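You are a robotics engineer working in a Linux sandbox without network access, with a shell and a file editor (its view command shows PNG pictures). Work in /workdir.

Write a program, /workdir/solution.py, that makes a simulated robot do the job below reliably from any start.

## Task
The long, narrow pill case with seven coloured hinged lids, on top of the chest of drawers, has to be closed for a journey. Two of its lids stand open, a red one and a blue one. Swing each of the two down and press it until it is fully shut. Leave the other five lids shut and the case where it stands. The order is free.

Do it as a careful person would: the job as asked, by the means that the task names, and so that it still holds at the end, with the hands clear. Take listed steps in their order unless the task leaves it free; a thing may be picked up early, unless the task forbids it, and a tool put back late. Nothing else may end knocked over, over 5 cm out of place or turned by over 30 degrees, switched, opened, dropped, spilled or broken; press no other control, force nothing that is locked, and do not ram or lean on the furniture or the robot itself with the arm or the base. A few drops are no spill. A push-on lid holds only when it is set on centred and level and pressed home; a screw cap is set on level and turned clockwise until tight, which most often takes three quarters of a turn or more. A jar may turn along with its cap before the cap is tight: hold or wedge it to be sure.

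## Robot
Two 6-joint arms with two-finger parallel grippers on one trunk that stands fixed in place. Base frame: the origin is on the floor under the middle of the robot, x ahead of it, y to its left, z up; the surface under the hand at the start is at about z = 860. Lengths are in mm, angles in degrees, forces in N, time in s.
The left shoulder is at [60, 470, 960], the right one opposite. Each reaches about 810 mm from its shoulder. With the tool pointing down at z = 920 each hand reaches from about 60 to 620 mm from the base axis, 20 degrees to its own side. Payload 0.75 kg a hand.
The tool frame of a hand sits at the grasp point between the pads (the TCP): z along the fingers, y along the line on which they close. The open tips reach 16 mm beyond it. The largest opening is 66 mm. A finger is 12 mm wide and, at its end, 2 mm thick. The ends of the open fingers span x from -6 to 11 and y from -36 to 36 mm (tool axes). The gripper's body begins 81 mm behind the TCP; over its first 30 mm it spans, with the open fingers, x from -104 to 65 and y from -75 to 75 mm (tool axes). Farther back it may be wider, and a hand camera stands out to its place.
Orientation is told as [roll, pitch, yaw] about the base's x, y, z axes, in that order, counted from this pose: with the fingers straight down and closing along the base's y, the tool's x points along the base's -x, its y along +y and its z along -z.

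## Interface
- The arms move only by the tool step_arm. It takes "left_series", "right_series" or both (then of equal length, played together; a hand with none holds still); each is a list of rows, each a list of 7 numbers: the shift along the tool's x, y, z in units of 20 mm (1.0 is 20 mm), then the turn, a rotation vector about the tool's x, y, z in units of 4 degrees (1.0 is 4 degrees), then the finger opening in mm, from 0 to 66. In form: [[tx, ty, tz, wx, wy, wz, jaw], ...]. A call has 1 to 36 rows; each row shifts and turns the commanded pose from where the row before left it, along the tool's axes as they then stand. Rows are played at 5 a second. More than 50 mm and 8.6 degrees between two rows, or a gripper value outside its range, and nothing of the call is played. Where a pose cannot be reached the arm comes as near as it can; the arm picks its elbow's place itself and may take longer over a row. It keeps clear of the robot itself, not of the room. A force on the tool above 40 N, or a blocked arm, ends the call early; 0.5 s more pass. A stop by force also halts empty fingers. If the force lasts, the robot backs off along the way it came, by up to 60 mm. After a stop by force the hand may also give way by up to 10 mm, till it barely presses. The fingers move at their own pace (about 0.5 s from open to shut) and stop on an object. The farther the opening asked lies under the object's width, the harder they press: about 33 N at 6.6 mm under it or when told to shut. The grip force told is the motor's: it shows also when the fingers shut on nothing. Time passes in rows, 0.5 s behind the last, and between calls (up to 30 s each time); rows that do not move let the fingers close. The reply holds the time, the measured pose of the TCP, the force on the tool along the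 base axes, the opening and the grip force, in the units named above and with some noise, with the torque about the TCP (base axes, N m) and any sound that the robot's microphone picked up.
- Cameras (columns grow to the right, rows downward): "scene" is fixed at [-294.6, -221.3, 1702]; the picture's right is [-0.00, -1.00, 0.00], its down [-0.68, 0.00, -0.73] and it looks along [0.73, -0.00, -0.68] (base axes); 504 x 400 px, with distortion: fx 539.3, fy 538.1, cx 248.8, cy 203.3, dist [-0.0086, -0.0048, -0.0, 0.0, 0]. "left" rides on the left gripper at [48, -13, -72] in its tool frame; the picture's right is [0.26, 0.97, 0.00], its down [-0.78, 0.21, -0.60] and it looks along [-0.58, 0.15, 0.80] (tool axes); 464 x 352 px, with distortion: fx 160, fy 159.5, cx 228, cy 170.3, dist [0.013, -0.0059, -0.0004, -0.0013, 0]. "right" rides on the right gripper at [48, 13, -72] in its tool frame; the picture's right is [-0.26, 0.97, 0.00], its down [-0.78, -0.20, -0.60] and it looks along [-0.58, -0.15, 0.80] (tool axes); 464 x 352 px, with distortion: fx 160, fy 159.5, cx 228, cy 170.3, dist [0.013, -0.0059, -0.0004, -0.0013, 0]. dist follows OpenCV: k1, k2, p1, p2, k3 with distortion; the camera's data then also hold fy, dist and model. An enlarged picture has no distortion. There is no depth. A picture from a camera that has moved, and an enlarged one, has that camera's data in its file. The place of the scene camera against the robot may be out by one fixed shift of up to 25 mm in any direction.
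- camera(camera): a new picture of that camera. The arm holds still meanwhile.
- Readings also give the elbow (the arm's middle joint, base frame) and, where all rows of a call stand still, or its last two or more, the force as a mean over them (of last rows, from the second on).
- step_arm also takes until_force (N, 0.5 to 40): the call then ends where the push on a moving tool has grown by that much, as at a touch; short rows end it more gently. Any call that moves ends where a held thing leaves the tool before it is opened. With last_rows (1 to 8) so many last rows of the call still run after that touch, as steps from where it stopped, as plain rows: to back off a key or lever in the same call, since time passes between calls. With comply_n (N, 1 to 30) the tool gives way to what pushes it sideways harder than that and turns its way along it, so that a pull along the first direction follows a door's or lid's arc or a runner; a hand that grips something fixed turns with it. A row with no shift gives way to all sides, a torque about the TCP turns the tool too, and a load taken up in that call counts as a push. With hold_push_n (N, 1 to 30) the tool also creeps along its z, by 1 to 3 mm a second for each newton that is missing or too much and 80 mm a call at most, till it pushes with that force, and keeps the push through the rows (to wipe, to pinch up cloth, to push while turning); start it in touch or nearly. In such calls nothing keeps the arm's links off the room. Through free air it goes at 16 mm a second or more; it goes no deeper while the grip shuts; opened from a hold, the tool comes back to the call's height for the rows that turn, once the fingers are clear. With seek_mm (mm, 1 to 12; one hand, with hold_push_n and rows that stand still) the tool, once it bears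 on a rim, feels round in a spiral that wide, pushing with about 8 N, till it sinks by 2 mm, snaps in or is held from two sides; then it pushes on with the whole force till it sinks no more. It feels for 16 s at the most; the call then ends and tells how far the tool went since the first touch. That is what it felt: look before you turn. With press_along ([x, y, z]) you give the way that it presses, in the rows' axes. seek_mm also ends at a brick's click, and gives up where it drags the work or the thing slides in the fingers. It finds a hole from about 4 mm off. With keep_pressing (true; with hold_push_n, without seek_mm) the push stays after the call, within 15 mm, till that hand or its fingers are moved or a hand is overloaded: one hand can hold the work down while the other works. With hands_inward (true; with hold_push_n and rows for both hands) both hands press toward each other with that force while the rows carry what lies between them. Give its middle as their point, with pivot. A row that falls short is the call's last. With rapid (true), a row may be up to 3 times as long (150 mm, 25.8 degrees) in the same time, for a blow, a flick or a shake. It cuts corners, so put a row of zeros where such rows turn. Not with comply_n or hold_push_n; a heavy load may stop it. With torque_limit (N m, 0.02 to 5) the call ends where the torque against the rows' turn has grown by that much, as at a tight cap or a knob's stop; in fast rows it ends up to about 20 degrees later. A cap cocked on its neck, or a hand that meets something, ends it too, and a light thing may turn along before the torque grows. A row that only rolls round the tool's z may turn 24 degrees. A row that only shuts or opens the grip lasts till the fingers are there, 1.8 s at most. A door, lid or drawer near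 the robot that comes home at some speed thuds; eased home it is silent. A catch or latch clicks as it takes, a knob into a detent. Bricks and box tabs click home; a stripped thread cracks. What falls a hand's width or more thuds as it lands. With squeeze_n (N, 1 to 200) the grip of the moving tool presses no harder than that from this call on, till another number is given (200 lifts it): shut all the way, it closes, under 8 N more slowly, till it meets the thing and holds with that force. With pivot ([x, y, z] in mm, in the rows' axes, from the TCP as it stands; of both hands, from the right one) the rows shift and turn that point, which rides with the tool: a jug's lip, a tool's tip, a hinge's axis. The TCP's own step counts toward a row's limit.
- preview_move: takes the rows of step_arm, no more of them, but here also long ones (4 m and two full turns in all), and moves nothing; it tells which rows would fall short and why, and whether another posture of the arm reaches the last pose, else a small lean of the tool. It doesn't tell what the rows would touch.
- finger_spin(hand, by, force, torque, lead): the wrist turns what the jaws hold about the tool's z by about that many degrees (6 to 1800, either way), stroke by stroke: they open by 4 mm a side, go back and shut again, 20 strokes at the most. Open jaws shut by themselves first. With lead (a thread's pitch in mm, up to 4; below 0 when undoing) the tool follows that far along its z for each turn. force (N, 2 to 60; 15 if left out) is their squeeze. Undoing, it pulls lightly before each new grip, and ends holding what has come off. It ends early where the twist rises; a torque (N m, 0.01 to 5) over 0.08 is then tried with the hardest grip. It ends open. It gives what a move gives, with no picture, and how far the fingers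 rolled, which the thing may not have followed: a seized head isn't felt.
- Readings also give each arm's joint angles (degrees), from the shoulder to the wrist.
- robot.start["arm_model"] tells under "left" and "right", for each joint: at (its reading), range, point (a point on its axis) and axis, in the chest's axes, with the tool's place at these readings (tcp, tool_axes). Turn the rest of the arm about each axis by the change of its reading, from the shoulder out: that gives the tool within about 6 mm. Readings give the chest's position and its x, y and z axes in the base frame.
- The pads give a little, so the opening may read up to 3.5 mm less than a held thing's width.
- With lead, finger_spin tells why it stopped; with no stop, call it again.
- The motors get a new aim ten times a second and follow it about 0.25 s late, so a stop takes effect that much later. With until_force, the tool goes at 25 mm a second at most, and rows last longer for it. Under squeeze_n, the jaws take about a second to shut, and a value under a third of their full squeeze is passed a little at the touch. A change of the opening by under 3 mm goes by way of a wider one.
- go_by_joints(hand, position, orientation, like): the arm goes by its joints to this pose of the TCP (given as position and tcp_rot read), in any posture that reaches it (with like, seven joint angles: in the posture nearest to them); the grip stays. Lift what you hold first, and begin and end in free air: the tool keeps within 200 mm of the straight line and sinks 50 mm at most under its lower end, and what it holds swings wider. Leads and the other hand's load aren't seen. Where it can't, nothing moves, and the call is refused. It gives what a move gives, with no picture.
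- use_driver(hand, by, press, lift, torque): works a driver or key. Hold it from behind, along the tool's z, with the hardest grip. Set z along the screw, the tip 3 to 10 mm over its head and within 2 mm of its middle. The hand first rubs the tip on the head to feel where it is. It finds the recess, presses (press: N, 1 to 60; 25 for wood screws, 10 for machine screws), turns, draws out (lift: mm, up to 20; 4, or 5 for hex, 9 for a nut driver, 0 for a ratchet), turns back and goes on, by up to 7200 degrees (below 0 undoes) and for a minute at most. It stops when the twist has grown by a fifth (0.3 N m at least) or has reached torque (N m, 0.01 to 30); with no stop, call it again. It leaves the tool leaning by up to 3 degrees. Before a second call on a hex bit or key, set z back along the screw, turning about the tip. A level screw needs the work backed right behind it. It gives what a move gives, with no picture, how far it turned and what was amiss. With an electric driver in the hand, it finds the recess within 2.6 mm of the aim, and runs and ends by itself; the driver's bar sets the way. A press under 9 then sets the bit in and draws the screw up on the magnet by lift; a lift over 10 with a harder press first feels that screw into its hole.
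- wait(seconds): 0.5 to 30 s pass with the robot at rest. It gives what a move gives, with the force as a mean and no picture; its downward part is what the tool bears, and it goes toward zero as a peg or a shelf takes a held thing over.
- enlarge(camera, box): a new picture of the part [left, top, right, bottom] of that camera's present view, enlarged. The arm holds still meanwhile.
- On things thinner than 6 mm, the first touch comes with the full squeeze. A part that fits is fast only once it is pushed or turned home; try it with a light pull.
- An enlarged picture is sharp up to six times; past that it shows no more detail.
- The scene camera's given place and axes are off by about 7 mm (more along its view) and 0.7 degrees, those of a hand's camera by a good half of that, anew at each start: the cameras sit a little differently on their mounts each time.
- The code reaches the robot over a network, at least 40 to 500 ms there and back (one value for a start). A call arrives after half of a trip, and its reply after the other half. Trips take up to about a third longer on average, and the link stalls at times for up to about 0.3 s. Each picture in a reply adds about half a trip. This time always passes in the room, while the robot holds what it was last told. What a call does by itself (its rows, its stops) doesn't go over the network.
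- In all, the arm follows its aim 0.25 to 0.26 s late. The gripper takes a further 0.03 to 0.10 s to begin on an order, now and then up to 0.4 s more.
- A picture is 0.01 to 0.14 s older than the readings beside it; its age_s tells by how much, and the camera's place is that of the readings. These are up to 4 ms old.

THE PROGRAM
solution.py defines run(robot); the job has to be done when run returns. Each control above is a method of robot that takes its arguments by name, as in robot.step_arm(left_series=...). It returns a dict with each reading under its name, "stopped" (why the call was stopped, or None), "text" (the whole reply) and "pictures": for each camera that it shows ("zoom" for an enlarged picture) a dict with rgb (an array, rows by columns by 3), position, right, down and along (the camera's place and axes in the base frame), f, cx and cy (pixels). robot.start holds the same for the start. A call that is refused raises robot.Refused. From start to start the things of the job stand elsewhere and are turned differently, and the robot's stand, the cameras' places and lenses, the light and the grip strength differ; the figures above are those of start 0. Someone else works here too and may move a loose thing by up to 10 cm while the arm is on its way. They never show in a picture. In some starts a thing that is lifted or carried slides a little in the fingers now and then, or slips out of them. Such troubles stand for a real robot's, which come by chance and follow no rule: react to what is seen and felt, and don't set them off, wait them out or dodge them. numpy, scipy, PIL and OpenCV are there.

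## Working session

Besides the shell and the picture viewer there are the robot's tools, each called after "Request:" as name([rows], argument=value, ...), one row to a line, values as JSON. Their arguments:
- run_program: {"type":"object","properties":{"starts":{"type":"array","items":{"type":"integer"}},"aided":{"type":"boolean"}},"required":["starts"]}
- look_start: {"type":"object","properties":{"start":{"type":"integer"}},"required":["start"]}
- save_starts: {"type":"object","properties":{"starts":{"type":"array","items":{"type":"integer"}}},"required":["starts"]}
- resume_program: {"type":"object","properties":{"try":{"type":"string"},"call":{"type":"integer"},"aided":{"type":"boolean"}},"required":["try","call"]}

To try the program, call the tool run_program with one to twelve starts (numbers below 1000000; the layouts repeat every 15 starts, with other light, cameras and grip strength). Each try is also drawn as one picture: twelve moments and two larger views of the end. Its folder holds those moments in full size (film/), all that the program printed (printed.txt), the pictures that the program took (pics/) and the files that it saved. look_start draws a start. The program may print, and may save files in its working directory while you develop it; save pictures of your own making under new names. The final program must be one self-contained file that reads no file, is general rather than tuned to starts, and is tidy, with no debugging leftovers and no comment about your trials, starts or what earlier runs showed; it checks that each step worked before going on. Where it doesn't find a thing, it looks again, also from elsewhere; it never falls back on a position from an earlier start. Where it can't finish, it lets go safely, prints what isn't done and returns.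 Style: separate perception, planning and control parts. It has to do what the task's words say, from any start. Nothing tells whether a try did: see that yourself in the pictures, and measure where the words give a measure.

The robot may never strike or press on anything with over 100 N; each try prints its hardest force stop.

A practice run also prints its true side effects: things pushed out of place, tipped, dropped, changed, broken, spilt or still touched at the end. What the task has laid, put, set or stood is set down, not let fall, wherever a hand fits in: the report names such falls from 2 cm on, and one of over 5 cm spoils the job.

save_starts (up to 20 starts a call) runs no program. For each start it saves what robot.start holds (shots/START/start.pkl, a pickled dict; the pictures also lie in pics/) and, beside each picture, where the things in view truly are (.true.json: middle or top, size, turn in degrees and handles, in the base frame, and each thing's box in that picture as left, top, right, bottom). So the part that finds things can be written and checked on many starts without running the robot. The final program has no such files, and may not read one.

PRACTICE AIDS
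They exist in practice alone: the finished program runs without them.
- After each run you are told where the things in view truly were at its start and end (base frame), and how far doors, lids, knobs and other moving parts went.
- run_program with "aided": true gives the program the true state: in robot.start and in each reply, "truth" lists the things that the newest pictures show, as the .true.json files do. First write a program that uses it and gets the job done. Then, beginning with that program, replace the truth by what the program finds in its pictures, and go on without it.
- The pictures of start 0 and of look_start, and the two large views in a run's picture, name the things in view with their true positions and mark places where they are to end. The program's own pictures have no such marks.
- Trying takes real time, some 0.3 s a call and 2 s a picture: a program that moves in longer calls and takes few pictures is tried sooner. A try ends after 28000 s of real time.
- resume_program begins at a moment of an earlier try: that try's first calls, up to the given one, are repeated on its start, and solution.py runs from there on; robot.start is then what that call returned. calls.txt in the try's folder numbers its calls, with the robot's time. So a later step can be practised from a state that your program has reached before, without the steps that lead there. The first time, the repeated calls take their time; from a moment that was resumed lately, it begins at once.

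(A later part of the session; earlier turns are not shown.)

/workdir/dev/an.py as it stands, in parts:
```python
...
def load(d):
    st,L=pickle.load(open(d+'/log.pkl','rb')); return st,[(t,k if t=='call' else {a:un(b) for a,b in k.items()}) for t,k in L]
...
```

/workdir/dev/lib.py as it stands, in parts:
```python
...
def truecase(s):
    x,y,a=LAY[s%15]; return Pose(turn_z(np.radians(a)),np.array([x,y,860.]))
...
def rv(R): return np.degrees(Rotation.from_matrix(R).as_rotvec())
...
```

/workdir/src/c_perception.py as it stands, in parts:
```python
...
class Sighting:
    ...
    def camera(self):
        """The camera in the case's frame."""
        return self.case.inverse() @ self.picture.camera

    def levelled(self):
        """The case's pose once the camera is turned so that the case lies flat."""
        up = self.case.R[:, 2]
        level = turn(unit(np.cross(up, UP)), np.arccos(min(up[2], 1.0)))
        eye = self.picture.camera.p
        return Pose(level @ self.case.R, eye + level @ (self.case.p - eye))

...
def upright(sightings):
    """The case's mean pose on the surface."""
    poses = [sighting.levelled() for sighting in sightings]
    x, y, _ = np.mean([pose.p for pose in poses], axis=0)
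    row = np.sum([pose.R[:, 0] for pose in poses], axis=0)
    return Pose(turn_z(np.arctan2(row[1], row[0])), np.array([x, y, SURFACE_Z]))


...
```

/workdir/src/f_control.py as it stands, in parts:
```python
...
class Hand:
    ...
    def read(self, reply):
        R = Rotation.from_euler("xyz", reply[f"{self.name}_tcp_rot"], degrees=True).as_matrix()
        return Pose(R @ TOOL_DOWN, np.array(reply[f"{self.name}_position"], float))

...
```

Request:
run_program(starts=[32,34,35,22,23,25,26,28])

```text
start 32: the program ran to its end; ended at 193 s after 106 calls; force stops 0; side effects: none; picture: runs/010_start32/film.png
truly, at the start (base frame, mm): Monday lid middle [407.0, -180.0, 904.0], turned to 110.0 degrees (shut 0.0, open 125.0); Friday lid middle [385.0, -79.0, 904.0], turned to 110.0 degrees (shut 0.0, open 125.0); Sunday lid middle [403.0, -21.0, 884.0], turned to -0.0 degrees (shut 0.0, open 125.0); mug middle [410.0, 130.0, 907.0], turned -70.0 degrees; Saturday lid middle [409.0, -47.0, 884.0], turned to -0.0 degrees (shut 0.0, open 125.0); teacup middle [390.0, -280.0, 891.0], turned -110.0 degrees; lid middle [570.0, -260.0, 1070.0], turned -90.0 degrees; Thursday lid middle [420.0, -98.0, 884.0], turned to -0.0 degrees (shut 0.0, open 125.0); pill box middle [419.0, -98.0, 871.0], turned 102.0 degrees; Wednesday lid middle [426.0, -123.0, 884.0], turned to -0.0 degrees (shut 0.0, open 125.0); milk jug middle [440.0, -430.0, 910.0], turned -170.0 degrees; Tuesday lid middle [431.0, -148.0, 884.0], turned to -0.0 degrees (shut 0.0, open 125.0); water bottle middle [570.0, -260.0, 966.0], turned -90.0 degrees; mug middle [580.0, 80.0, 907.0], turned -120.0 degrees; teaspoon middle [350.0, 300.0, 867.0], turned 100.0 degrees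; top chest drawer middle [445.0, 50.0, 731.0], slid to 0.0 (shut 0.0, open 343.0)
truly, at the end (base frame, mm): Monday lid middle [438.0, -173.0, 884.0], turned to -0.0 degrees (shut 0.0, open 125.0); Friday lid middle [415.0, -72.0, 884.0], turned to -0.0 degrees (shut 0.0, open 125.0); kettle lid middle [540.0, 395.0, 1075.0], turned to -0.0 degrees (shut 0.0, open 82.0); milk jug middle [440.0, -430.0, 910.0], turned -170.0 degrees; teaspoon middle [350.0, 300.0, 867.0], turned 100.0 degrees; kettle switch middle [443.0, 343.0, 898.0], turned to 0.0 degrees (shut 0.0, open 14.0); teacup middle [390.0, -280.0, 891.0], turned -110.0 degrees; kettle middle [540.0, 367.0, 974.0], turned -90.0 degrees; lid middle [570.0, -260.0, 1070.0], turned -90.0 degrees; kettle base middle [540.0, 398.0, 871.0], turned -90.0 degrees; mug middle [410.0, 130.0, 907.0], turned -70.0 degrees; water bottle middle [570.0, -260.0, 966.0], turned -90.0 degrees; Tuesday lid middle [433.0, -148.0, 884.0], turned to -0.0 degrees (shut 0.0, open 125.0); Wednesday lid middle [427.0, -122.0, 884.0], turned to -0.0 degrees (shut 0.0, open 125.0)
truly, parts that move: Monday lid turns from 0 (shut) to 125 (open) degrees: 110 at the start, -0 to 110 on the way, -0 at the end; Friday lid turns from 0 (shut) to 125 (open) degrees: 110 at the start, -0 to 110.1 on the way, -0 at the end; Sunday lid turns from 0 (shut) to 125 (open) degrees: -0 at the start, -0 to -0 on the way, -0 at the end; Saturday lid turns from 0 (shut) to 125 (open) degrees: -0 at the start, -0 to -0 on the way, -0 at the end; Thursday lid turns from 0 (shut) to 125 (open) degrees: -0 at the start, -0 to -0 on the way, -0 at the end; Wednesday lid turns from 0 (shut) to 125 (open) degrees: -0 at the start, -0 to -0 on the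 way, -0 at the end; Tuesday lid turns from 0 (shut) to 125 (open) degrees: -0 at the start, -0 to -0 on the way, -0 at the end; top chest drawer slides from 0 (shut) to 343 (open) mm: 0 at the start, 0 to 0 on the way, 0 at the end
Done: the red and the blue lid are shut.

start 34: the program ran to its end; ended at 188 s after 111 calls; force stops 0; side effects: none; picture: runs/010_start34/film.png
truly, at the start (base frame, mm): Monday lid middle [503.0, -207.0, 904.0], turned to 110.0 degrees (shut 0.0, open 125.0); Friday lid middle [415.0, -151.0, 904.0], turned to 110.0 degrees (shut 0.0, open 125.0); mug middle [410.0, 80.0, 907.0], turned -70.0 degrees; Sunday lid middle [388.0, -97.0, 884.0], turned to -0.0 degrees (shut 0.0, open 125.0); Saturday lid middle [410.0, -111.0, 884.0], turned to -0.0 degrees (shut 0.0, open 125.0); teacup middle [390.0, -330.0, 891.0], turned -110.0 degrees; lid middle [570.0, -310.0, 1070.0], turned -90.0 degrees; Thursday lid middle [454.0, -139.0, 884.0], turned to -0.0 degrees (shut 0.0, open 125.0); pill box middle [453.0, -140.0, 871.0], turned 147.0 degrees; Wednesday lid middle [475.0, -153.0, 884.0], turned to -0.0 degrees (shut 0.0, open 125.0); water bottle middle [570.0, -310.0, 966.0], turned -90.0 degrees; Tuesday lid middle [497.0, -167.0, 884.0], turned to -0.0 degrees (shut 0.0, open 125.0); milk jug middle [440.0, -480.0, 910.0], turned -170.0 degrees; teaspoon middle [350.0, 250.0, 867.0], turned 100.0 degrees; mug middle [580.0, 30.0, 907.0], turned -120.0 degrees; top chest drawer middle [445.0, 0.0, 731.0], slid to 0.0 (shut 0.0, open 343.0)
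truly, at the end (base frame, mm): Monday lid middle [519.0, -181.0, 884.0], turned to -0.0 degrees (shut 0.0, open 125.0); Friday lid middle [432.0, -125.0, 884.0], turned to -0.0 degrees (shut 0.0, open 125.0); teacup middle [390.0, -330.0, 891.0], turned -110.0 degrees; milk jug middle [440.0, -480.0, 910.0], turned -170.0 degrees; teaspoon middle [350.0, 250.0, 867.0], turned 100.0 degrees; lid middle [570.0, -310.0, 1070.0], turned -90.0 degrees; kettle middle [540.0, 317.0, 974.0], turned -90.0 degrees; water bottle middle [570.0, -310.0, 966.0], turned -90.0 degrees; kettle base middle [540.0, 348.0, 871.0], turned -90.0 degrees; Thursday lid middle [454.0, -139.0, 884.0], turned to -0.0 degrees (shut 0.0, open 125.0); Wednesday lid middle [475.0, -153.0, 884.0], turned to -0.0 degrees (shut 0.0, open 125.0); Saturday lid middle [410.0, -111.0, 884.0], turned to -0.0 degrees (shut 0.0, open 125.0); mug middle [410.0, 80.0, 907.0], turned -70.0 degrees; Tuesday lid middle [497.0, -167.0, 884.0], turned to -0.0 degrees (shut 0.0, open 125.0); Sunday lid middle [388.0, -97.0, 884.0], turned to -0.0 degrees (shut 0.0, open 125.0)
truly, parts that move: Monday lid turns from 0 (shut) to 125 (open) degrees: 110 at the start, -0 to 110 on the way, -0 at the end; Friday lid turns from 0 (shut) to 125 (open) degrees: 110 at the start, -0 to 110.1 on the way, -0 at the end; Sunday lid turns from 0 (shut) to 125 (open) degrees: -0 at the start, -0 to -0 on the way, -0 at the end; Saturday lid turns from 0 (shut) to 125 (open) degrees: -0 at the start, -0 to -0 on the way, -0 at the end; Thursday lid turns from 0 (shut) to 125 (open) degrees: -0 at the start, -0 to -0 on the way, -0 at the end; Wednesday lid turns from 0 (shut) to 125 (open) degrees: -0 at the start, -0 to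 -0 on the way, -0 at the end; Tuesday lid turns from 0 (shut) to 125 (open) degrees: -0 at the start, -0 to -0 on the way, -0 at the end; top chest drawer slides from 0 (shut) to 343 (open) mm: 0 at the start, 0 to 0 on the way, 0 at the end
Done: the red and the blue lid are shut.

start 35: the program ran to its end; ended at 172 s after 109 calls; force stops 0; side effects: none; picture: runs/010_start35/film.png
truly, at the start (base frame, mm): Monday lid middle [403.0, -175.0, 904.0], turned to 110.0 degrees (shut 0.0, open 125.0); Friday lid middle [507.0, -167.0, 904.0], turned to 110.0 degrees (shut 0.0, open 125.0); mug middle [410.0, 80.0, 907.0], turned -70.0 degrees; lid middle [570.0, -310.0, 1070.0], turned -90.0 degrees; teacup middle [390.0, -330.0, 891.0], turned -110.0 degrees; milk jug middle [440.0, -480.0, 910.0], turned -170.0 degrees; water bottle middle [570.0, -310.0, 966.0], turned -90.0 degrees; Tuesday lid middle [431.0, -203.0, 884.0], turned to -0.0 degrees (shut 0.0, open 125.0); mug middle [580.0, 30.0, 907.0], turned -120.0 degrees; Wednesday lid middle [457.0, -201.0, 884.0], turned to -0.0 degrees (shut 0.0, open 125.0); Monday tablet middle [405.0, -204.0, 866.0], turned 13.0 degrees; Thursday lid middle [483.0, -199.0, 884.0], turned to -0.0 degrees (shut 0.0, open 125.0); pill box middle [483.0, -198.0, 871.0], turned 4.0 degrees; teaspoon middle [350.0, 250.0, 867.0], turned 100.0 degrees; Saturday lid middle [535.0, -195.0, 884.0], turned to -0.0 degrees (shut 0.0, open 125.0); kettle switch middle [443.0, 293.0, 898.0], turned to 0.0 degrees (shut 0.0, open 14.0)
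truly, at the end (base frame, mm): Monday lid middle [406.0, -205.0, 884.0], turned to -0.0 degrees (shut 0.0, open 125.0); Friday lid middle [509.0, -197.0, 884.0], turned to -0.0 degrees (shut 0.0, open 125.0); kettle lid middle [541.0, 345.0, 1075.0], turned to -0.0 degrees (shut 0.0, open 82.0); teacup middle [390.0, -330.0, 891.0], turned -110.0 degrees; milk jug middle [440.0, -480.0, 910.0], turned -170.0 degrees; teaspoon middle [350.0, 250.0, 867.0], turned 100.0 degrees; kettle switch middle [443.0, 293.0, 898.0], turned to 0.0 degrees (shut 0.0, open 14.0); lid middle [570.0, -310.0, 1070.0], turned -90.0 degrees; kettle middle [540.0, 317.0, 974.0], turned -90.0 degrees; Tuesday lid middle [432.0, -203.0, 884.0], turned to -0.0 degrees (shut 0.0, open 125.0); water bottle middle [570.0, -310.0, 966.0], turned -90.0 degrees; Wednesday lid middle [458.0, -201.0, 884.0], turned to -0.0 degrees (shut 0.0, open 125.0); kettle base middle [540.0, 348.0, 871.0], turned -90.0 degrees; Thursday lid middle [484.0, -199.0, 884.0], turned to -0.0 degrees (shut 0.0, open 125.0); pill box middle [483.0, -198.0, 871.0], turned 5.0 degrees; mug middle [410.0, 80.0, 907.0], turned -70.0 degrees
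truly, parts that move: Monday lid turns from 0 (shut) to 125 (open) degrees: 110 at the start, -0 to 110 on the way, -0 at the end; Friday lid turns from 0 (shut) to 125 (open) degrees: 110 at the start, -0 to 110.1 on the way, -0 at the end; Tuesday lid turns from 0 (shut) to 125 (open) degrees: -0 at the start, -0 to -0 on the way, -0 at the end; Wednesday lid turns from 0 (shut) to 125 (open) degrees: -0 at the start, -0 to -0 on the way, -0 at the end; Thursday lid turns from 0 (shut) to 125 (open) degrees: -0 at the start, -0 to -0 on the way, -0 at the end; Saturday lid turns from 0 (shut) to 125 (open) degrees: -0 at the start, -0 to -0 on the way, -0 at the end; kettle switch turns from 0 (shut) to 14 (open) degrees: 0 at the start, 0 to 0 on the way, 0 at the end; Sunday lid turns from 0 (shut) to 125 (open) degrees: -0 at the start, -0 to -0 on the way, -0 at the end
Done: the red and the blue lid are shut.

start 22: the program ran to its end; ended at 321 s after 158 calls; force stops 0; side effects: none; picture: runs/010_start22/film.png
truly, at the start (base frame, mm): Monday lid middle [292.0, -79.0, 904.0], turned to 110.0 degrees (shut 0.0, open 125.0); Friday lid middle [395.0, -73.0, 904.0], turned to 110.0 degrees (shut 0.0, open 125.0); Tuesday lid middle [319.0, -108.0, 884.0], turned to -0.0 degrees (shut 0.0, open 125.0); Wednesday lid middle [345.0, -106.0, 884.0], turned to -0.0 degrees (shut 0.0, open 125.0); Monday tablet middle [293.0, -108.0, 866.0], turned 11.0 degrees; Thursday lid middle [371.0, -105.0, 884.0], turned to -0.0 degrees (shut 0.0, open 125.0); pill box middle [371.0, -104.0, 871.0], turned 3.0 degrees; mug middle [410.0, 130.0, 907.0], turned -70.0 degrees; Saturday lid middle [423.0, -102.0, 884.0], turned to -0.0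 degrees (shut 0.0, open 125.0); Sunday lid middle [449.0, -100.0, 884.0], turned to -0.0 degrees (shut 0.0, open 125.0); teacup middle [390.0, -280.0, 891.0], turned -110.0 degrees; lid middle [570.0, -260.0, 1070.0], turned -90.0 degrees; mug middle [580.0, 80.0, 907.0], turned -120.0 degrees; water bottle middle [570.0, -260.0, 966.0], turned -90.0 degrees; top chest drawer middle [445.0, 50.0, 731.0], slid to 0.0 (shut 0.0, open 343.0); milk jug middle [440.0, -430.0, 910.0], turned -170.0 degrees
truly, at the end (base frame, mm): Monday lid middle [293.0, -109.0, 884.0], turned to -0.0 degrees (shut 0.0, open 125.0); Friday lid middle [396.0, -73.0, 904.0], turned to 110.1 degrees (shut 0.0, open 125.0); milk jug middle [440.0, -430.0, 910.0], turned -170.0 degrees; teacup middle [390.0, -280.0, 891.0], turned -110.0 degrees; lid middle [570.0, -260.0, 1070.0], turned -90.0 degrees; mug middle [410.0, 130.0, 907.0], turned -70.0 degrees; water bottle middle [570.0, -260.0, 966.0], turned -90.0 degrees; Tuesday lid middle [319.0, -108.0, 884.0], turned to -0.0 degrees (shut 0.0, open 125.0); Wednesday lid middle [345.0, -106.0, 884.0], turned to -0.0 degrees (shut 0.0, open 125.0); Thursday lid middle [371.0, -105.0, 884.0], turned to -0.0 degrees (shut 0.0, open 125.0); pill box middle [371.0, -104.0, 871.0], turned 3.0 degrees; jar candle middle [630.0, -410.0, 905.0], turned -100.0 degrees; Saturday lid middle [423.0, -102.0, 884.0], turned to -0.0 degrees (shut 0.0, open 125.0)
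truly, parts that move: Monday lid turns from 0 (shut) to 125 (open) degrees: 110 at the start, -0 to 110 on the way, -0 at the end; Friday lid turns from 0 (shut) to 125 (open) degrees: 110 at the start, 110 to 110.1 on the way, 110.1 at the end; Tuesday lid turns from 0 (shut) to 125 (open) degrees: -0 at the start, -0 to -0 on the way, -0 at the end; Wednesday lid turns from 0 (shut) to 125 (open) degrees: -0 at the start, -0 to -0 on the way, -0 at the end; Thursday lid turns from 0 (shut) to 125 (open) degrees: -0 at the start, -0 to -0 on the way, -0 at the end; Saturday lid turns from 0 (shut) to 125 (open) degrees: -0 at the start, -0 to -0 on the way, -0 at the end; Sunday lid turns from 0 (shut) to 125 (open) degrees: -0 at the start, -0 to -0 on the way, -0 at the end; top chest drawer slides from 0 (shut) to 343 (open) mm: 0 at the start, 0 to 0 on the way, 0 at the end
Trying again: the case has been moved
Trying again: something near the case has been moved
Trying again: the case has been moved
Trying again: the case has been moved
Trying again: the case has been moved
Trying again: the case has been moved
Trying again: the case has been moved
Trying again: the case has been moved
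Not done: not seen to be shut: the blue lid

start 23: the program ran to its end; ended at 207 s after 108 calls; force stops 0; side effects: none; picture: runs/010_start23/film.png
truly, at the start (base frame, mm): Monday lid middle [416.0, -81.0, 904.0], turned to 110.0 degrees (shut 0.0, open 125.0); Friday lid middle [518.0, -100.0, 904.0], turned to 110.0 degrees (shut 0.0, open 125.0); lid middle [570.0, -260.0, 1070.0], turned -90.0 degrees; teacup middle [390.0, -280.0, 891.0], turned -110.0 degrees; milk jug middle [440.0, -430.0, 910.0], turned -170.0 degrees; water bottle middle [570.0, -260.0, 966.0], turned -90.0 degrees; mug middle [410.0, 130.0, 907.0], turned -70.0 degrees; Monday tablet middle [410.0, -110.0, 866.0], turned -2.0 degrees; Tuesday lid middle [436.0, -115.0, 884.0], turned to -0.0 degrees (shut 0.0, open 125.0); Wednesday lid middle [461.0, -120.0, 884.0], turned to -0.0 degrees (shut 0.0, open 125.0); Thursday lid middle [487.0, -125.0, 884.0], turned to -0.0 degrees (shut 0.0, open 125.0); pill box middle [487.0, -124.0, 871.0], turned -11.0 degrees; Saturday lid middle [538.0, -134.0, 884.0], turned to -0.0 degrees (shut 0.0, open 125.0); Sunday lid middle [564.0, -139.0, 884.0], turned to -0.0 degrees (shut 0.0, open 125.0); jar candle middle [630.0, -410.0, 905.0], turned -100.0 degrees; mug middle [580.0, 80.0, 907.0], turned -120.0 degrees
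truly, at the end (base frame, mm): Monday lid middle [410.0, -111.0, 884.0], turned to -0.0 degrees (shut 0.0, open 125.0); Friday lid middle [513.0, -130.0, 884.0], turned to -0.0 degrees (shut 0.0, open 125.0); milk jug middle [440.0, -430.0, 910.0], turned -170.0 degrees; teacup middle [390.0, -280.0, 891.0], turned -110.0 degrees; lid middle [570.0, -260.0, 1070.0], turned -90.0 degrees; mug middle [410.0, 130.0, 907.0], turned -70.0 degrees; water bottle middle [570.0, -260.0, 966.0], turned -90.0 degrees; Tuesday lid middle [436.0, -116.0, 884.0], turned to -0.0 degrees (shut 0.0, open 125.0)
truly, parts that move: Monday lid turns from 0 (shut) to 125 (open) degrees: 110 at the start, -0 to 110 on the way, -0 at the end; Friday lid turns from 0 (shut) to 125 (open) degrees: 110 at the start, -0 to 110.1 on the way, -0 at the end; Tuesday lid turns from 0 (shut) to 125 (open) degrees: -0 at the start, -0 to -0 on the way, -0 at the end; Wednesday lid turns from 0 (shut) to 125 (open) degrees: -0 at the start, -0 to -0 on the way, -0 at the end; Thursday lid turns from 0 (shut) to 125 (open) degrees: -0 at the start, -0 to -0 on the way, -0 at the end; Saturday lid turns from 0 (shut) to 125 (open) degrees: -0 at the start, -0 to -0 on the way, -0 at the end; Sunday lid turns from 0 (shut) to 125 (open) degrees: -0 at the start, -0 to -0 on the way, -0 at the end; kettle lid turns from 0 (shut) to 82 (open) degrees: -0 at the start, -0 to -0 on the way, -0 at the end
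Done: the red and the blue lid are shut.

start 25: the program ran to its end; ended at 199 s after 111 calls; force stops 0; side effects: none; picture: runs/010_start25/film.png
truly, at the start (base frame, mm): Monday lid middle [478.0, -109.0, 904.0], turned to 110.0 degrees (shut 0.0, open 125.0); Friday lid middle [374.0, -110.0, 904.0], turned to 110.0 degrees (shut 0.0, open 125.0); mug middle [410.0, 130.0, 907.0], turned -70.0 degrees; Saturday lid middle [348.0, -80.0, 884.0], turned to -0.0 degrees (shut 0.0, open 125.0); Sunday lid middle [322.0, -81.0, 884.0], turned to -0.0 degrees (shut 0.0, open 125.0); Thursday lid middle [400.0, -80.0, 884.0], turned to -0.0 degrees (shut 0.0, open 125.0); teacup middle [390.0, -280.0, 891.0], turned -110.0 degrees; Wednesday lid middle [426.0, -80.0, 884.0], turned to -0.0 degrees (shut 0.0, open 125.0); Friday tablet middle [374.0, -81.0, 866.0], turned -171.0 degrees; lid middle [570.0, -260.0, 1070.0], turned -90.0 degrees; pill box middle [400.0, -81.0, 871.0], turned -180.0 degrees; Tuesday lid middle [452.0, -80.0, 884.0], turned to -0.0 degrees (shut 0.0, open 125.0); Monday tablet middle [478.0, -80.0, 866.0], turned -171.0 degrees; milk jug middle [440.0, -430.0, 910.0], turned -170.0 degrees; water bottle middle [570.0, -260.0, 966.0], turned -90.0 degrees; mug middle [580.0, 80.0, 907.0], turned -120.0 degrees
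truly, at the end (base frame, mm): Monday lid middle [477.0, -80.0, 884.0], turned to -0.0 degrees (shut 0.0, open 125.0); Friday lid middle [373.0, -81.0, 884.0], turned to -0.0 degrees (shut 0.0, open 125.0); milk jug middle [440.0, -430.0, 910.0], turned -170.0 degrees; teaspoon middle [350.0, 300.0, 867.0], turned 100.0 degrees; teacup middle [390.0, -280.0, 891.0], turned -110.0 degrees; lid middle [570.0, -260.0, 1070.0], turned -90.0 degrees; mug middle [410.0, 130.0, 907.0], turned -70.0 degrees; water bottle middle [570.0, -260.0, 966.0], turned -90.0 degrees; Sunday lid middle [321.0, -81.0, 884.0], turned to -0.0 degrees (shut 0.0, open 125.0); Saturday lid middle [347.0, -81.0, 884.0], turned to -0.0 degrees (shut 0.0, open 125.0)
truly, parts that move: Monday lid turns from 0 (shut) to 125 (open) degrees: 110 at the start, -0 to 110 on the way, -0 at the end; Friday lid turns from 0 (shut) to 125 (open) degrees: 110 at the start, -0 to 110.1 on the way, -0 at the end; Saturday lid turns from 0 (shut) to 125 (open) degrees: -0 at the start, -0 to -0 on the way, -0 at the end; Sunday lid turns from 0 (shut) to 125 (open) degrees: -0 at the start, -0 to -0 on the way, -0 at the end; Thursday lid turns from 0 (shut) to 125 (open) degrees: -0 at the start, -0 to -0 on the way, -0 at the end; Wednesday lid turns from 0 (shut) to 125 (open) degrees: -0 at the start, -0 to -0 on the way, -0 at the end; Tuesday lid turns from 0 (shut) to 125 (open) degrees: -0 at the start, -0 to -0 on the way, -0 at the end; kettle lid turns from 0 (shut) to 82 (open) degrees: -0 at the start, -0 to -0 on the way, -0 at the end
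Done: the red and the blue lid are shut.

start 26: the program ran to its end; ended at 167 s after 112 calls; force stops 0; side effects: none; picture: runs/010_start26/film.png
truly, at the start (base frame, mm): Monday lid middle [570.0, -202.0, 904.0], turned to 110.0 degrees (shut 0.0, open 125.0); Friday lid middle [466.0, -197.0, 904.0], turned to 110.0 degrees (shut 0.0, open 125.0); mug middle [410.0, 80.0, 907.0], turned -70.0 degrees; lid middle [570.0, -310.0, 1070.0], turned -90.0 degrees; teacup middle [390.0, -330.0, 891.0], turned -110.0 degrees; water bottle middle [570.0, -310.0, 966.0], turned -90.0 degrees; milk jug middle [440.0, -480.0, 910.0], turned -170.0 degrees; Sunday lid middle [416.0, -164.0, 884.0], turned to -0.0 degrees (shut 0.0, open 125.0); Saturday lid middle [442.0, -165.0, 884.0], turned to -0.0 degrees (shut 0.0, open 125.0); Friday tablet middle [468.0, -168.0, 866.0], turned -175.0 degrees; Thursday lid middle [494.0, -168.0, 884.0], turned to -0.0 degrees (shut 0.0, open 125.0); Wednesday lid middle [520.0, -169.0, 884.0], turned to -0.0 degrees (shut 0.0, open 125.0); pill box middle [494.0, -169.0, 871.0], turned 177.0 degrees; Tuesday lid middle [546.0, -171.0, 884.0], turned to -0.0 degrees (shut 0.0, open 125.0); teaspoon middle [350.0, 250.0, 867.0], turned 100.0 degrees; mug middle [580.0, 30.0, 907.0], turned -120.0 degrees
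truly, at the end (base frame, mm): Monday lid middle [572.0, -171.0, 884.0], turned to -0.0 degrees (shut 0.0, open 125.0); Friday lid middle [468.0, -166.0, 884.0], turned to -0.0 degrees (shut 0.0, open 125.0); teacup middle [390.0, -330.0, 891.0], turned -110.0 degrees; milk jug middle [440.0, -480.0, 910.0], turned -170.0 degrees; lid middle [570.0, -310.0, 1070.0], turned -90.0 degrees; water bottle middle [570.0, -310.0, 966.0], turned -90.0 degrees; Sunday lid middle [416.0, -164.0, 884.0], turned to -0.0 degrees (shut 0.0, open 125.0); Saturday lid middle [442.0, -165.0, 884.0], turned to -0.0 degrees (shut 0.0, open 125.0); mug middle [410.0, 80.0, 907.0], turned -70.0 degrees; Thursday lid middle [494.0, -167.0, 884.0], turned to -0.0 degrees (shut 0.0, open 125.0)
truly, parts that move: Monday lid turns from 0 (shut) to 125 (open) degrees: 110 at the start, -0 to 120.5 on the way, -0 at the end; Friday lid turns from 0 (shut) to 125 (open) degrees: 110 at the start, -0 to 110.1 on the way, -0 at the end; Sunday lid turns from 0 (shut) to 125 (open) degrees: -0 at the start, -0 to -0 on the way, -0 at the end; Saturday lid turns from 0 (shut) to 125 (open) degrees: -0 at the start, -0 to -0 on the way, -0 at the end; Thursday lid turns from 0 (shut) to 125 (open) degrees: -0 at the start, -0 to -0 on the way, -0 at the end; Wednesday lid turns from 0 (shut) to 125 (open) degrees: -0 at the start, -0 to -0 on the way, -0 at the end; Tuesday lid turns from 0 (shut) to 125 (open) degrees: -0 at the start, -0 to -0 on the way, -0 at the end; kettle lid turns from 0 (shut) to 82 (open) degrees: -0 at the start, -0 to -0 on the way, -0 at the end
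Done: the red and the blue lid are shut.

start 28: the program ran to its end; ended at 201 s after 104 calls; force stops 0; side effects: none; picture: runs/010_start28/film.png
truly, at the start (base frame, mm): Monday lid middle [498.0, -89.0, 904.0], turned to 110.0 degrees (shut 0.0, open 125.0); Friday lid middle [424.0, -163.0, 904.0], turned to 110.0 degrees (shut 0.0, open 125.0); mug middle [410.0, 80.0, 907.0], turned -70.0 degrees; Sunday lid middle [366.0, -179.0, 884.0], turned to -0.0 degrees (shut 0.0, open 125.0); teacup middle [390.0, -330.0, 891.0], turned -110.0 degrees; Saturday lid middle [385.0, -160.0, 884.0], turned to -0.0 degrees (shut 0.0, open 125.0); lid middle [570.0, -310.0, 1070.0], turned -90.0 degrees; Thursday lid middle [421.0, -123.0, 884.0], turned to -0.0 degrees (shut 0.0, open 125.0); Friday tablet middle [404.0, -142.0, 866.0], turned -127.0 degrees; Tuesday lid middle [458.0, -86.0, 884.0], turned to -0.0 degrees (shut 0.0, open 125.0); pill box middle [422.0, -124.0, 871.0], turned -135.0 degrees; Wednesday lid middle [440.0, -105.0, 884.0], turned to -0.0 degrees (shut 0.0, open 125.0); teaspoon middle [350.0, 250.0, 867.0], turned 100.0 degrees; water bottle middle [570.0, -310.0, 966.0], turned -90.0 degrees; kettle switch middle [443.0, 293.0, 898.0], turned to 0.0 degrees (shut 0.0, open 14.0); mug middle [580.0, 30.0, 907.0], turned -120.0 degrees
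truly, at the end (base frame, mm): Monday lid middle [476.0, -68.0, 884.0], turned to -0.0 degrees (shut 0.0, open 125.0); Friday lid middle [402.0, -142.0, 884.0], turned to -0.0 degrees (shut 0.0, open 125.0); kettle lid middle [541.0, 345.0, 1075.0], turned to -0.0 degrees (shut 0.0, open 82.0); teacup middle [390.0, -330.0, 891.0], turned -110.0 degrees; milk jug middle [440.0, -480.0, 910.0], turned -170.0 degrees; teaspoon middle [350.0, 250.0, 867.0], turned 100.0 degrees; kettle switch middle [443.0, 293.0, 898.0], turned to 0.0 degrees (shut 0.0, open 14.0); lid middle [570.0, -310.0, 1070.0], turned -90.0 degrees; kettle middle [540.0, 317.0, 974.0], turned -90.0 degrees; Sunday lid middle [366.0, -179.0, 884.0], turned to -0.0 degrees (shut 0.0, open 125.0); water bottle middle [570.0, -310.0, 966.0], turned -90.0 degrees; Sunday tablet middle [367.0, -179.0, 866.0], turned -126.0 degrees; Saturday lid middle [384.0, -160.0, 884.0], turned to -0.0 degrees (shut 0.0, open 125.0); kettle base middle [540.0, 348.0, 871.0], turned -90.0 degrees; Thursday lid middle [421.0, -123.0, 884.0], turned to -0.0 degrees (shut 0.0, open 125.0); mug middle [410.0, 80.0, 907.0], turned -70.0 degrees
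truly, parts that move: Monday lid turns from 0 (shut) to 125 (open) degrees: 110 at the start, -0 to 110 on the way, -0 at the end; Friday lid turns from 0 (shut) to 125 (open) degrees: 110 at the start, -0 to 110.1 on the way, -0 at the end; Sunday lid turns from 0 (shut) to 125 (open) degrees: -0 at the start, -0 to -0 on the way, -0 at the end; Saturday lid turns from 0 (shut) to 125 (open) degrees: -0 at the start, -0 to -0 on the way, -0 at the end; Thursday lid turns from 0 (shut) to 125 (open) degrees: -0 at the start, -0 to -0 on the way, -0 at the end; Tuesday lid turns from 0 (shut) to 125 (open) degrees: -0 at the start, -0 to -0 on the way, -0 at the end; Wednesday lid turns from 0 (shut) to 125 (open) degrees: -0 at the start, -0 to -0 on the way, -0 at the end; kettle switch turns from 0 (shut) to 14 (open) degrees: 0 at the start, 0 to 0 on the way, 0 at the end
Done: the red and the blue lid are shut.
```

```bash
cd /workdir; python dev/an.py 010; cat > dev/t12.py <<'E'
exec(open('/workdir/dev/an.py').read().split("if __name__")[0])
d=glob.glob(f'/workdir/runs/{sys.argv[1]}')[0]; s=int(d.split('start')[-1]); st,L=load(d); T=truecase(s)
for t,k in L:
    if t=='sight':
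        S=k['sighting']
        if S is None: print(k['camera'],None); continue
        u=upright([S]); print(k['camera'],'off',(S.levelled().p-T.p),'yaw %.1f'%rv(u.R@T.R.T)[2],'tilt',rv(S.case.R@T.R.T)[:2],'cam',S.camera.p.round(),'sup',S.support,np.degrees(S.angles[[0,4]]).round())
    if t=='map': print('MAP',k['case'].p-T.p)
    if t=='plan': print('PLAN',k['lid'])
    if t=='still' and k['moved']: print('   still? moved')
    if t=='unexplained' and k['area']: print('   unexpl',k['area'])
E
python dev/t12.py 010_start22
```

```text
== 22 L7 mount True [ 4.2 -0.7 -1.3]; map off [1. 5.] under 0 unexpl 1744 nosight 0
  lid0 a110 tilt 5 over 12 jaw0 gap8/0 shift 6/2,3/1,1/0 err z-2..+1 x3 truegap [109. 110.] end [  1. -30.   4.] by 6 fz 20/5 [('click', 1)] after -1.7
  lid 4 no stroke []
== 23 L8 mount True [-1.5  0.2 -3.6]; map off [1. 2.] under 22 unexpl 0 nosight 0
  lid0 a110 tilt 5 over 17 jaw0 gap8/0 shift 2/1,2/0,1/0 err z-2..+7 x1 truegap [81. 71.] end [ -0. -31.   4.] by 4 fz 8/4 [('click', 1)] after -0.5
  lid4 a108 tilt 25 over 21 jaw0 gap8/0 shift 2/1,2/0,1/0 err z-3..+2 x2 truegap [71. 54.] end [  1. -34.   3.] by 5 fz 13/5 [('click', 1)] after -0.2
== 25 L10 mount True [-2.1  1.2  4.5]; map off [-0. 11.] under 8 unexpl 0 nosight 0
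  lid0 a111 tilt 10 over 13 jaw0 gap8/0 shift 2/5,12/2,2/1,2/0 err z-1..+2 x2 truegap [82. 47.] end [ -1. -34.   3.] by 5 fz 9/5 [('click', 2)] after 2.3
  lid4 a110 tilt 5 over 16 jaw0 gap8/0 shift 1/1,1/2,1/0 err z-1..+2 x2 truegap [69. 74.] end [ -2. -33.   2.] by 5 fz 12/5 [('click', 2)] after -0.6
== 26 L11 mount True [ 7.1  4.9 -8. ]; map off [6. 7.] under 13 unexpl 0 nosight 0
  lid0 a110 tilt 40 over 14 jaw34 gap8/0 shift 15/1,6/1,1/1 err z-1..+1 x2 truegap [20. 32.] end [ -1. -54.   0.] by 5 fz 9/5 [('click', 2)] after 1.3
  lid4 a112 tilt 5 over 15 jaw0 gap8/0 shift 14/2,7/1,1/0,0/0 err z-2..+1 x1 truegap [55. 42.] end [ -0. -35.   2.] by 5 fz 15/5 [('click', 2)] after -0.4
== 28 L13 mount True [  5.1  -1.1 -10.5]; map off [-9.  8.] under 14 unexpl 192 nosight 0
  lid0 a113 tilt 10 over 13 jaw0 gap8/0 shift 8/3,8/1,1/0 err z-5..+6 x1 truegap [49. 43.] end [ -2. -33.   3.] by 5 fz 14/5 [('click', 1)] after 0.2
  lid4 a111 tilt 5 over 18 jaw0 gap8/0 shift 4/1,2/2,1/1 err z-3..+2 x1 truegap [84. 35.] end [ -0. -32.   2.] by 4 fz 16/5 [('click', 1)] after 0.4
== 32 L2 mount True [ 4.1  2.7 -4.5]; map off [3. 2.] under 8 unexpl 0 nosight 0
  lid0 a110 tilt 5 over 14 jaw0 gap8/0 shift 3/1,2/1,2/0 err z-1..+1 x2 truegap [31. 51.] end [ -1. -31.   2.] by 5 fz 18/5 [('click', 1)] after -0.9
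  lid4 a109 tilt 5 over 14 jaw0 gap8/0 shift 10/2,4/2,1/0 err z-1..+3 x1 truegap [117.  82.] end [  1. -31.   4.] by 6 fz 16/5 [('click', 1)] after -1.6
== 34 L4 mount True [ 2.7  0.6 -5.6]; map off [5. 4.] under 6 unexpl 0 nosight 0
  lid0 a111 tilt 20 over 9 jaw0 gap8/0 shift 12/2,11/2,2/1,1/0 err z-1..+1 x2 truegap [57. 30.] end [  3. -34.   2.] by 6 fz 8/6 [('click', 2)] after 0.2
  lid4 a110 tilt 5 over 18 jaw0 gap8/0 shift 5/2,3/2,0/0 err z-1..+3 x3 truegap [83. 80.] end [  0. -33.   3.] by 5 fz 16/5 [('click', 1)] after -0.8
== 35 L5 mount True [-1.3 -0.1  0.6]; map off [1. 3.] under 12 unexpl 0 nosight 0
  lid0 a111 tilt 0 over 17 jaw0 gap8/0 shift 5/3,1/1,0/0 err z-2..+4 x2 truegap [38. 49.] end [  1. -33.   3.] by 5 fz 18/5 [('click', 1)] after -0.6
  lid4 a111 tilt 15 over 15 jaw0 gap8/0 shift 4/1,2/2,0/0 err z-1..+2 x2 truegap [69. 39.] end [  3. -32.   2.] by 6 fz 15/6 [('click', 2)] after -0.6Traceback (most recent call last):
  File "/workdir/dev/t12.py", line 7, in <module>
    u=upright([S]); print(k['camera'],'off',(S.levelled().p-T.p),'yaw %.1f'%rv(u.R@T.R.T)[2],'tilt',rv(S.case.R@T.R.T)[:2],'cam',S.camera.p.round(),'sup',S.support,np.degrees(S.angles[[0,4]]).round())
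  File "/workdir/src/c_perception.py", line 210, in upright
    poses = [sighting.levelled() for sighting in sightings]
             ~~~~~~~~~~~~~~~~~^^
  File "/workdir/src/c_perception.py", line 181, in levelled
    eye = self.picture.camera.p
          ^^^^^^^^^^^^^^^^^^^
AttributeError: 'NoneType' object has no attribute 'camera'
```

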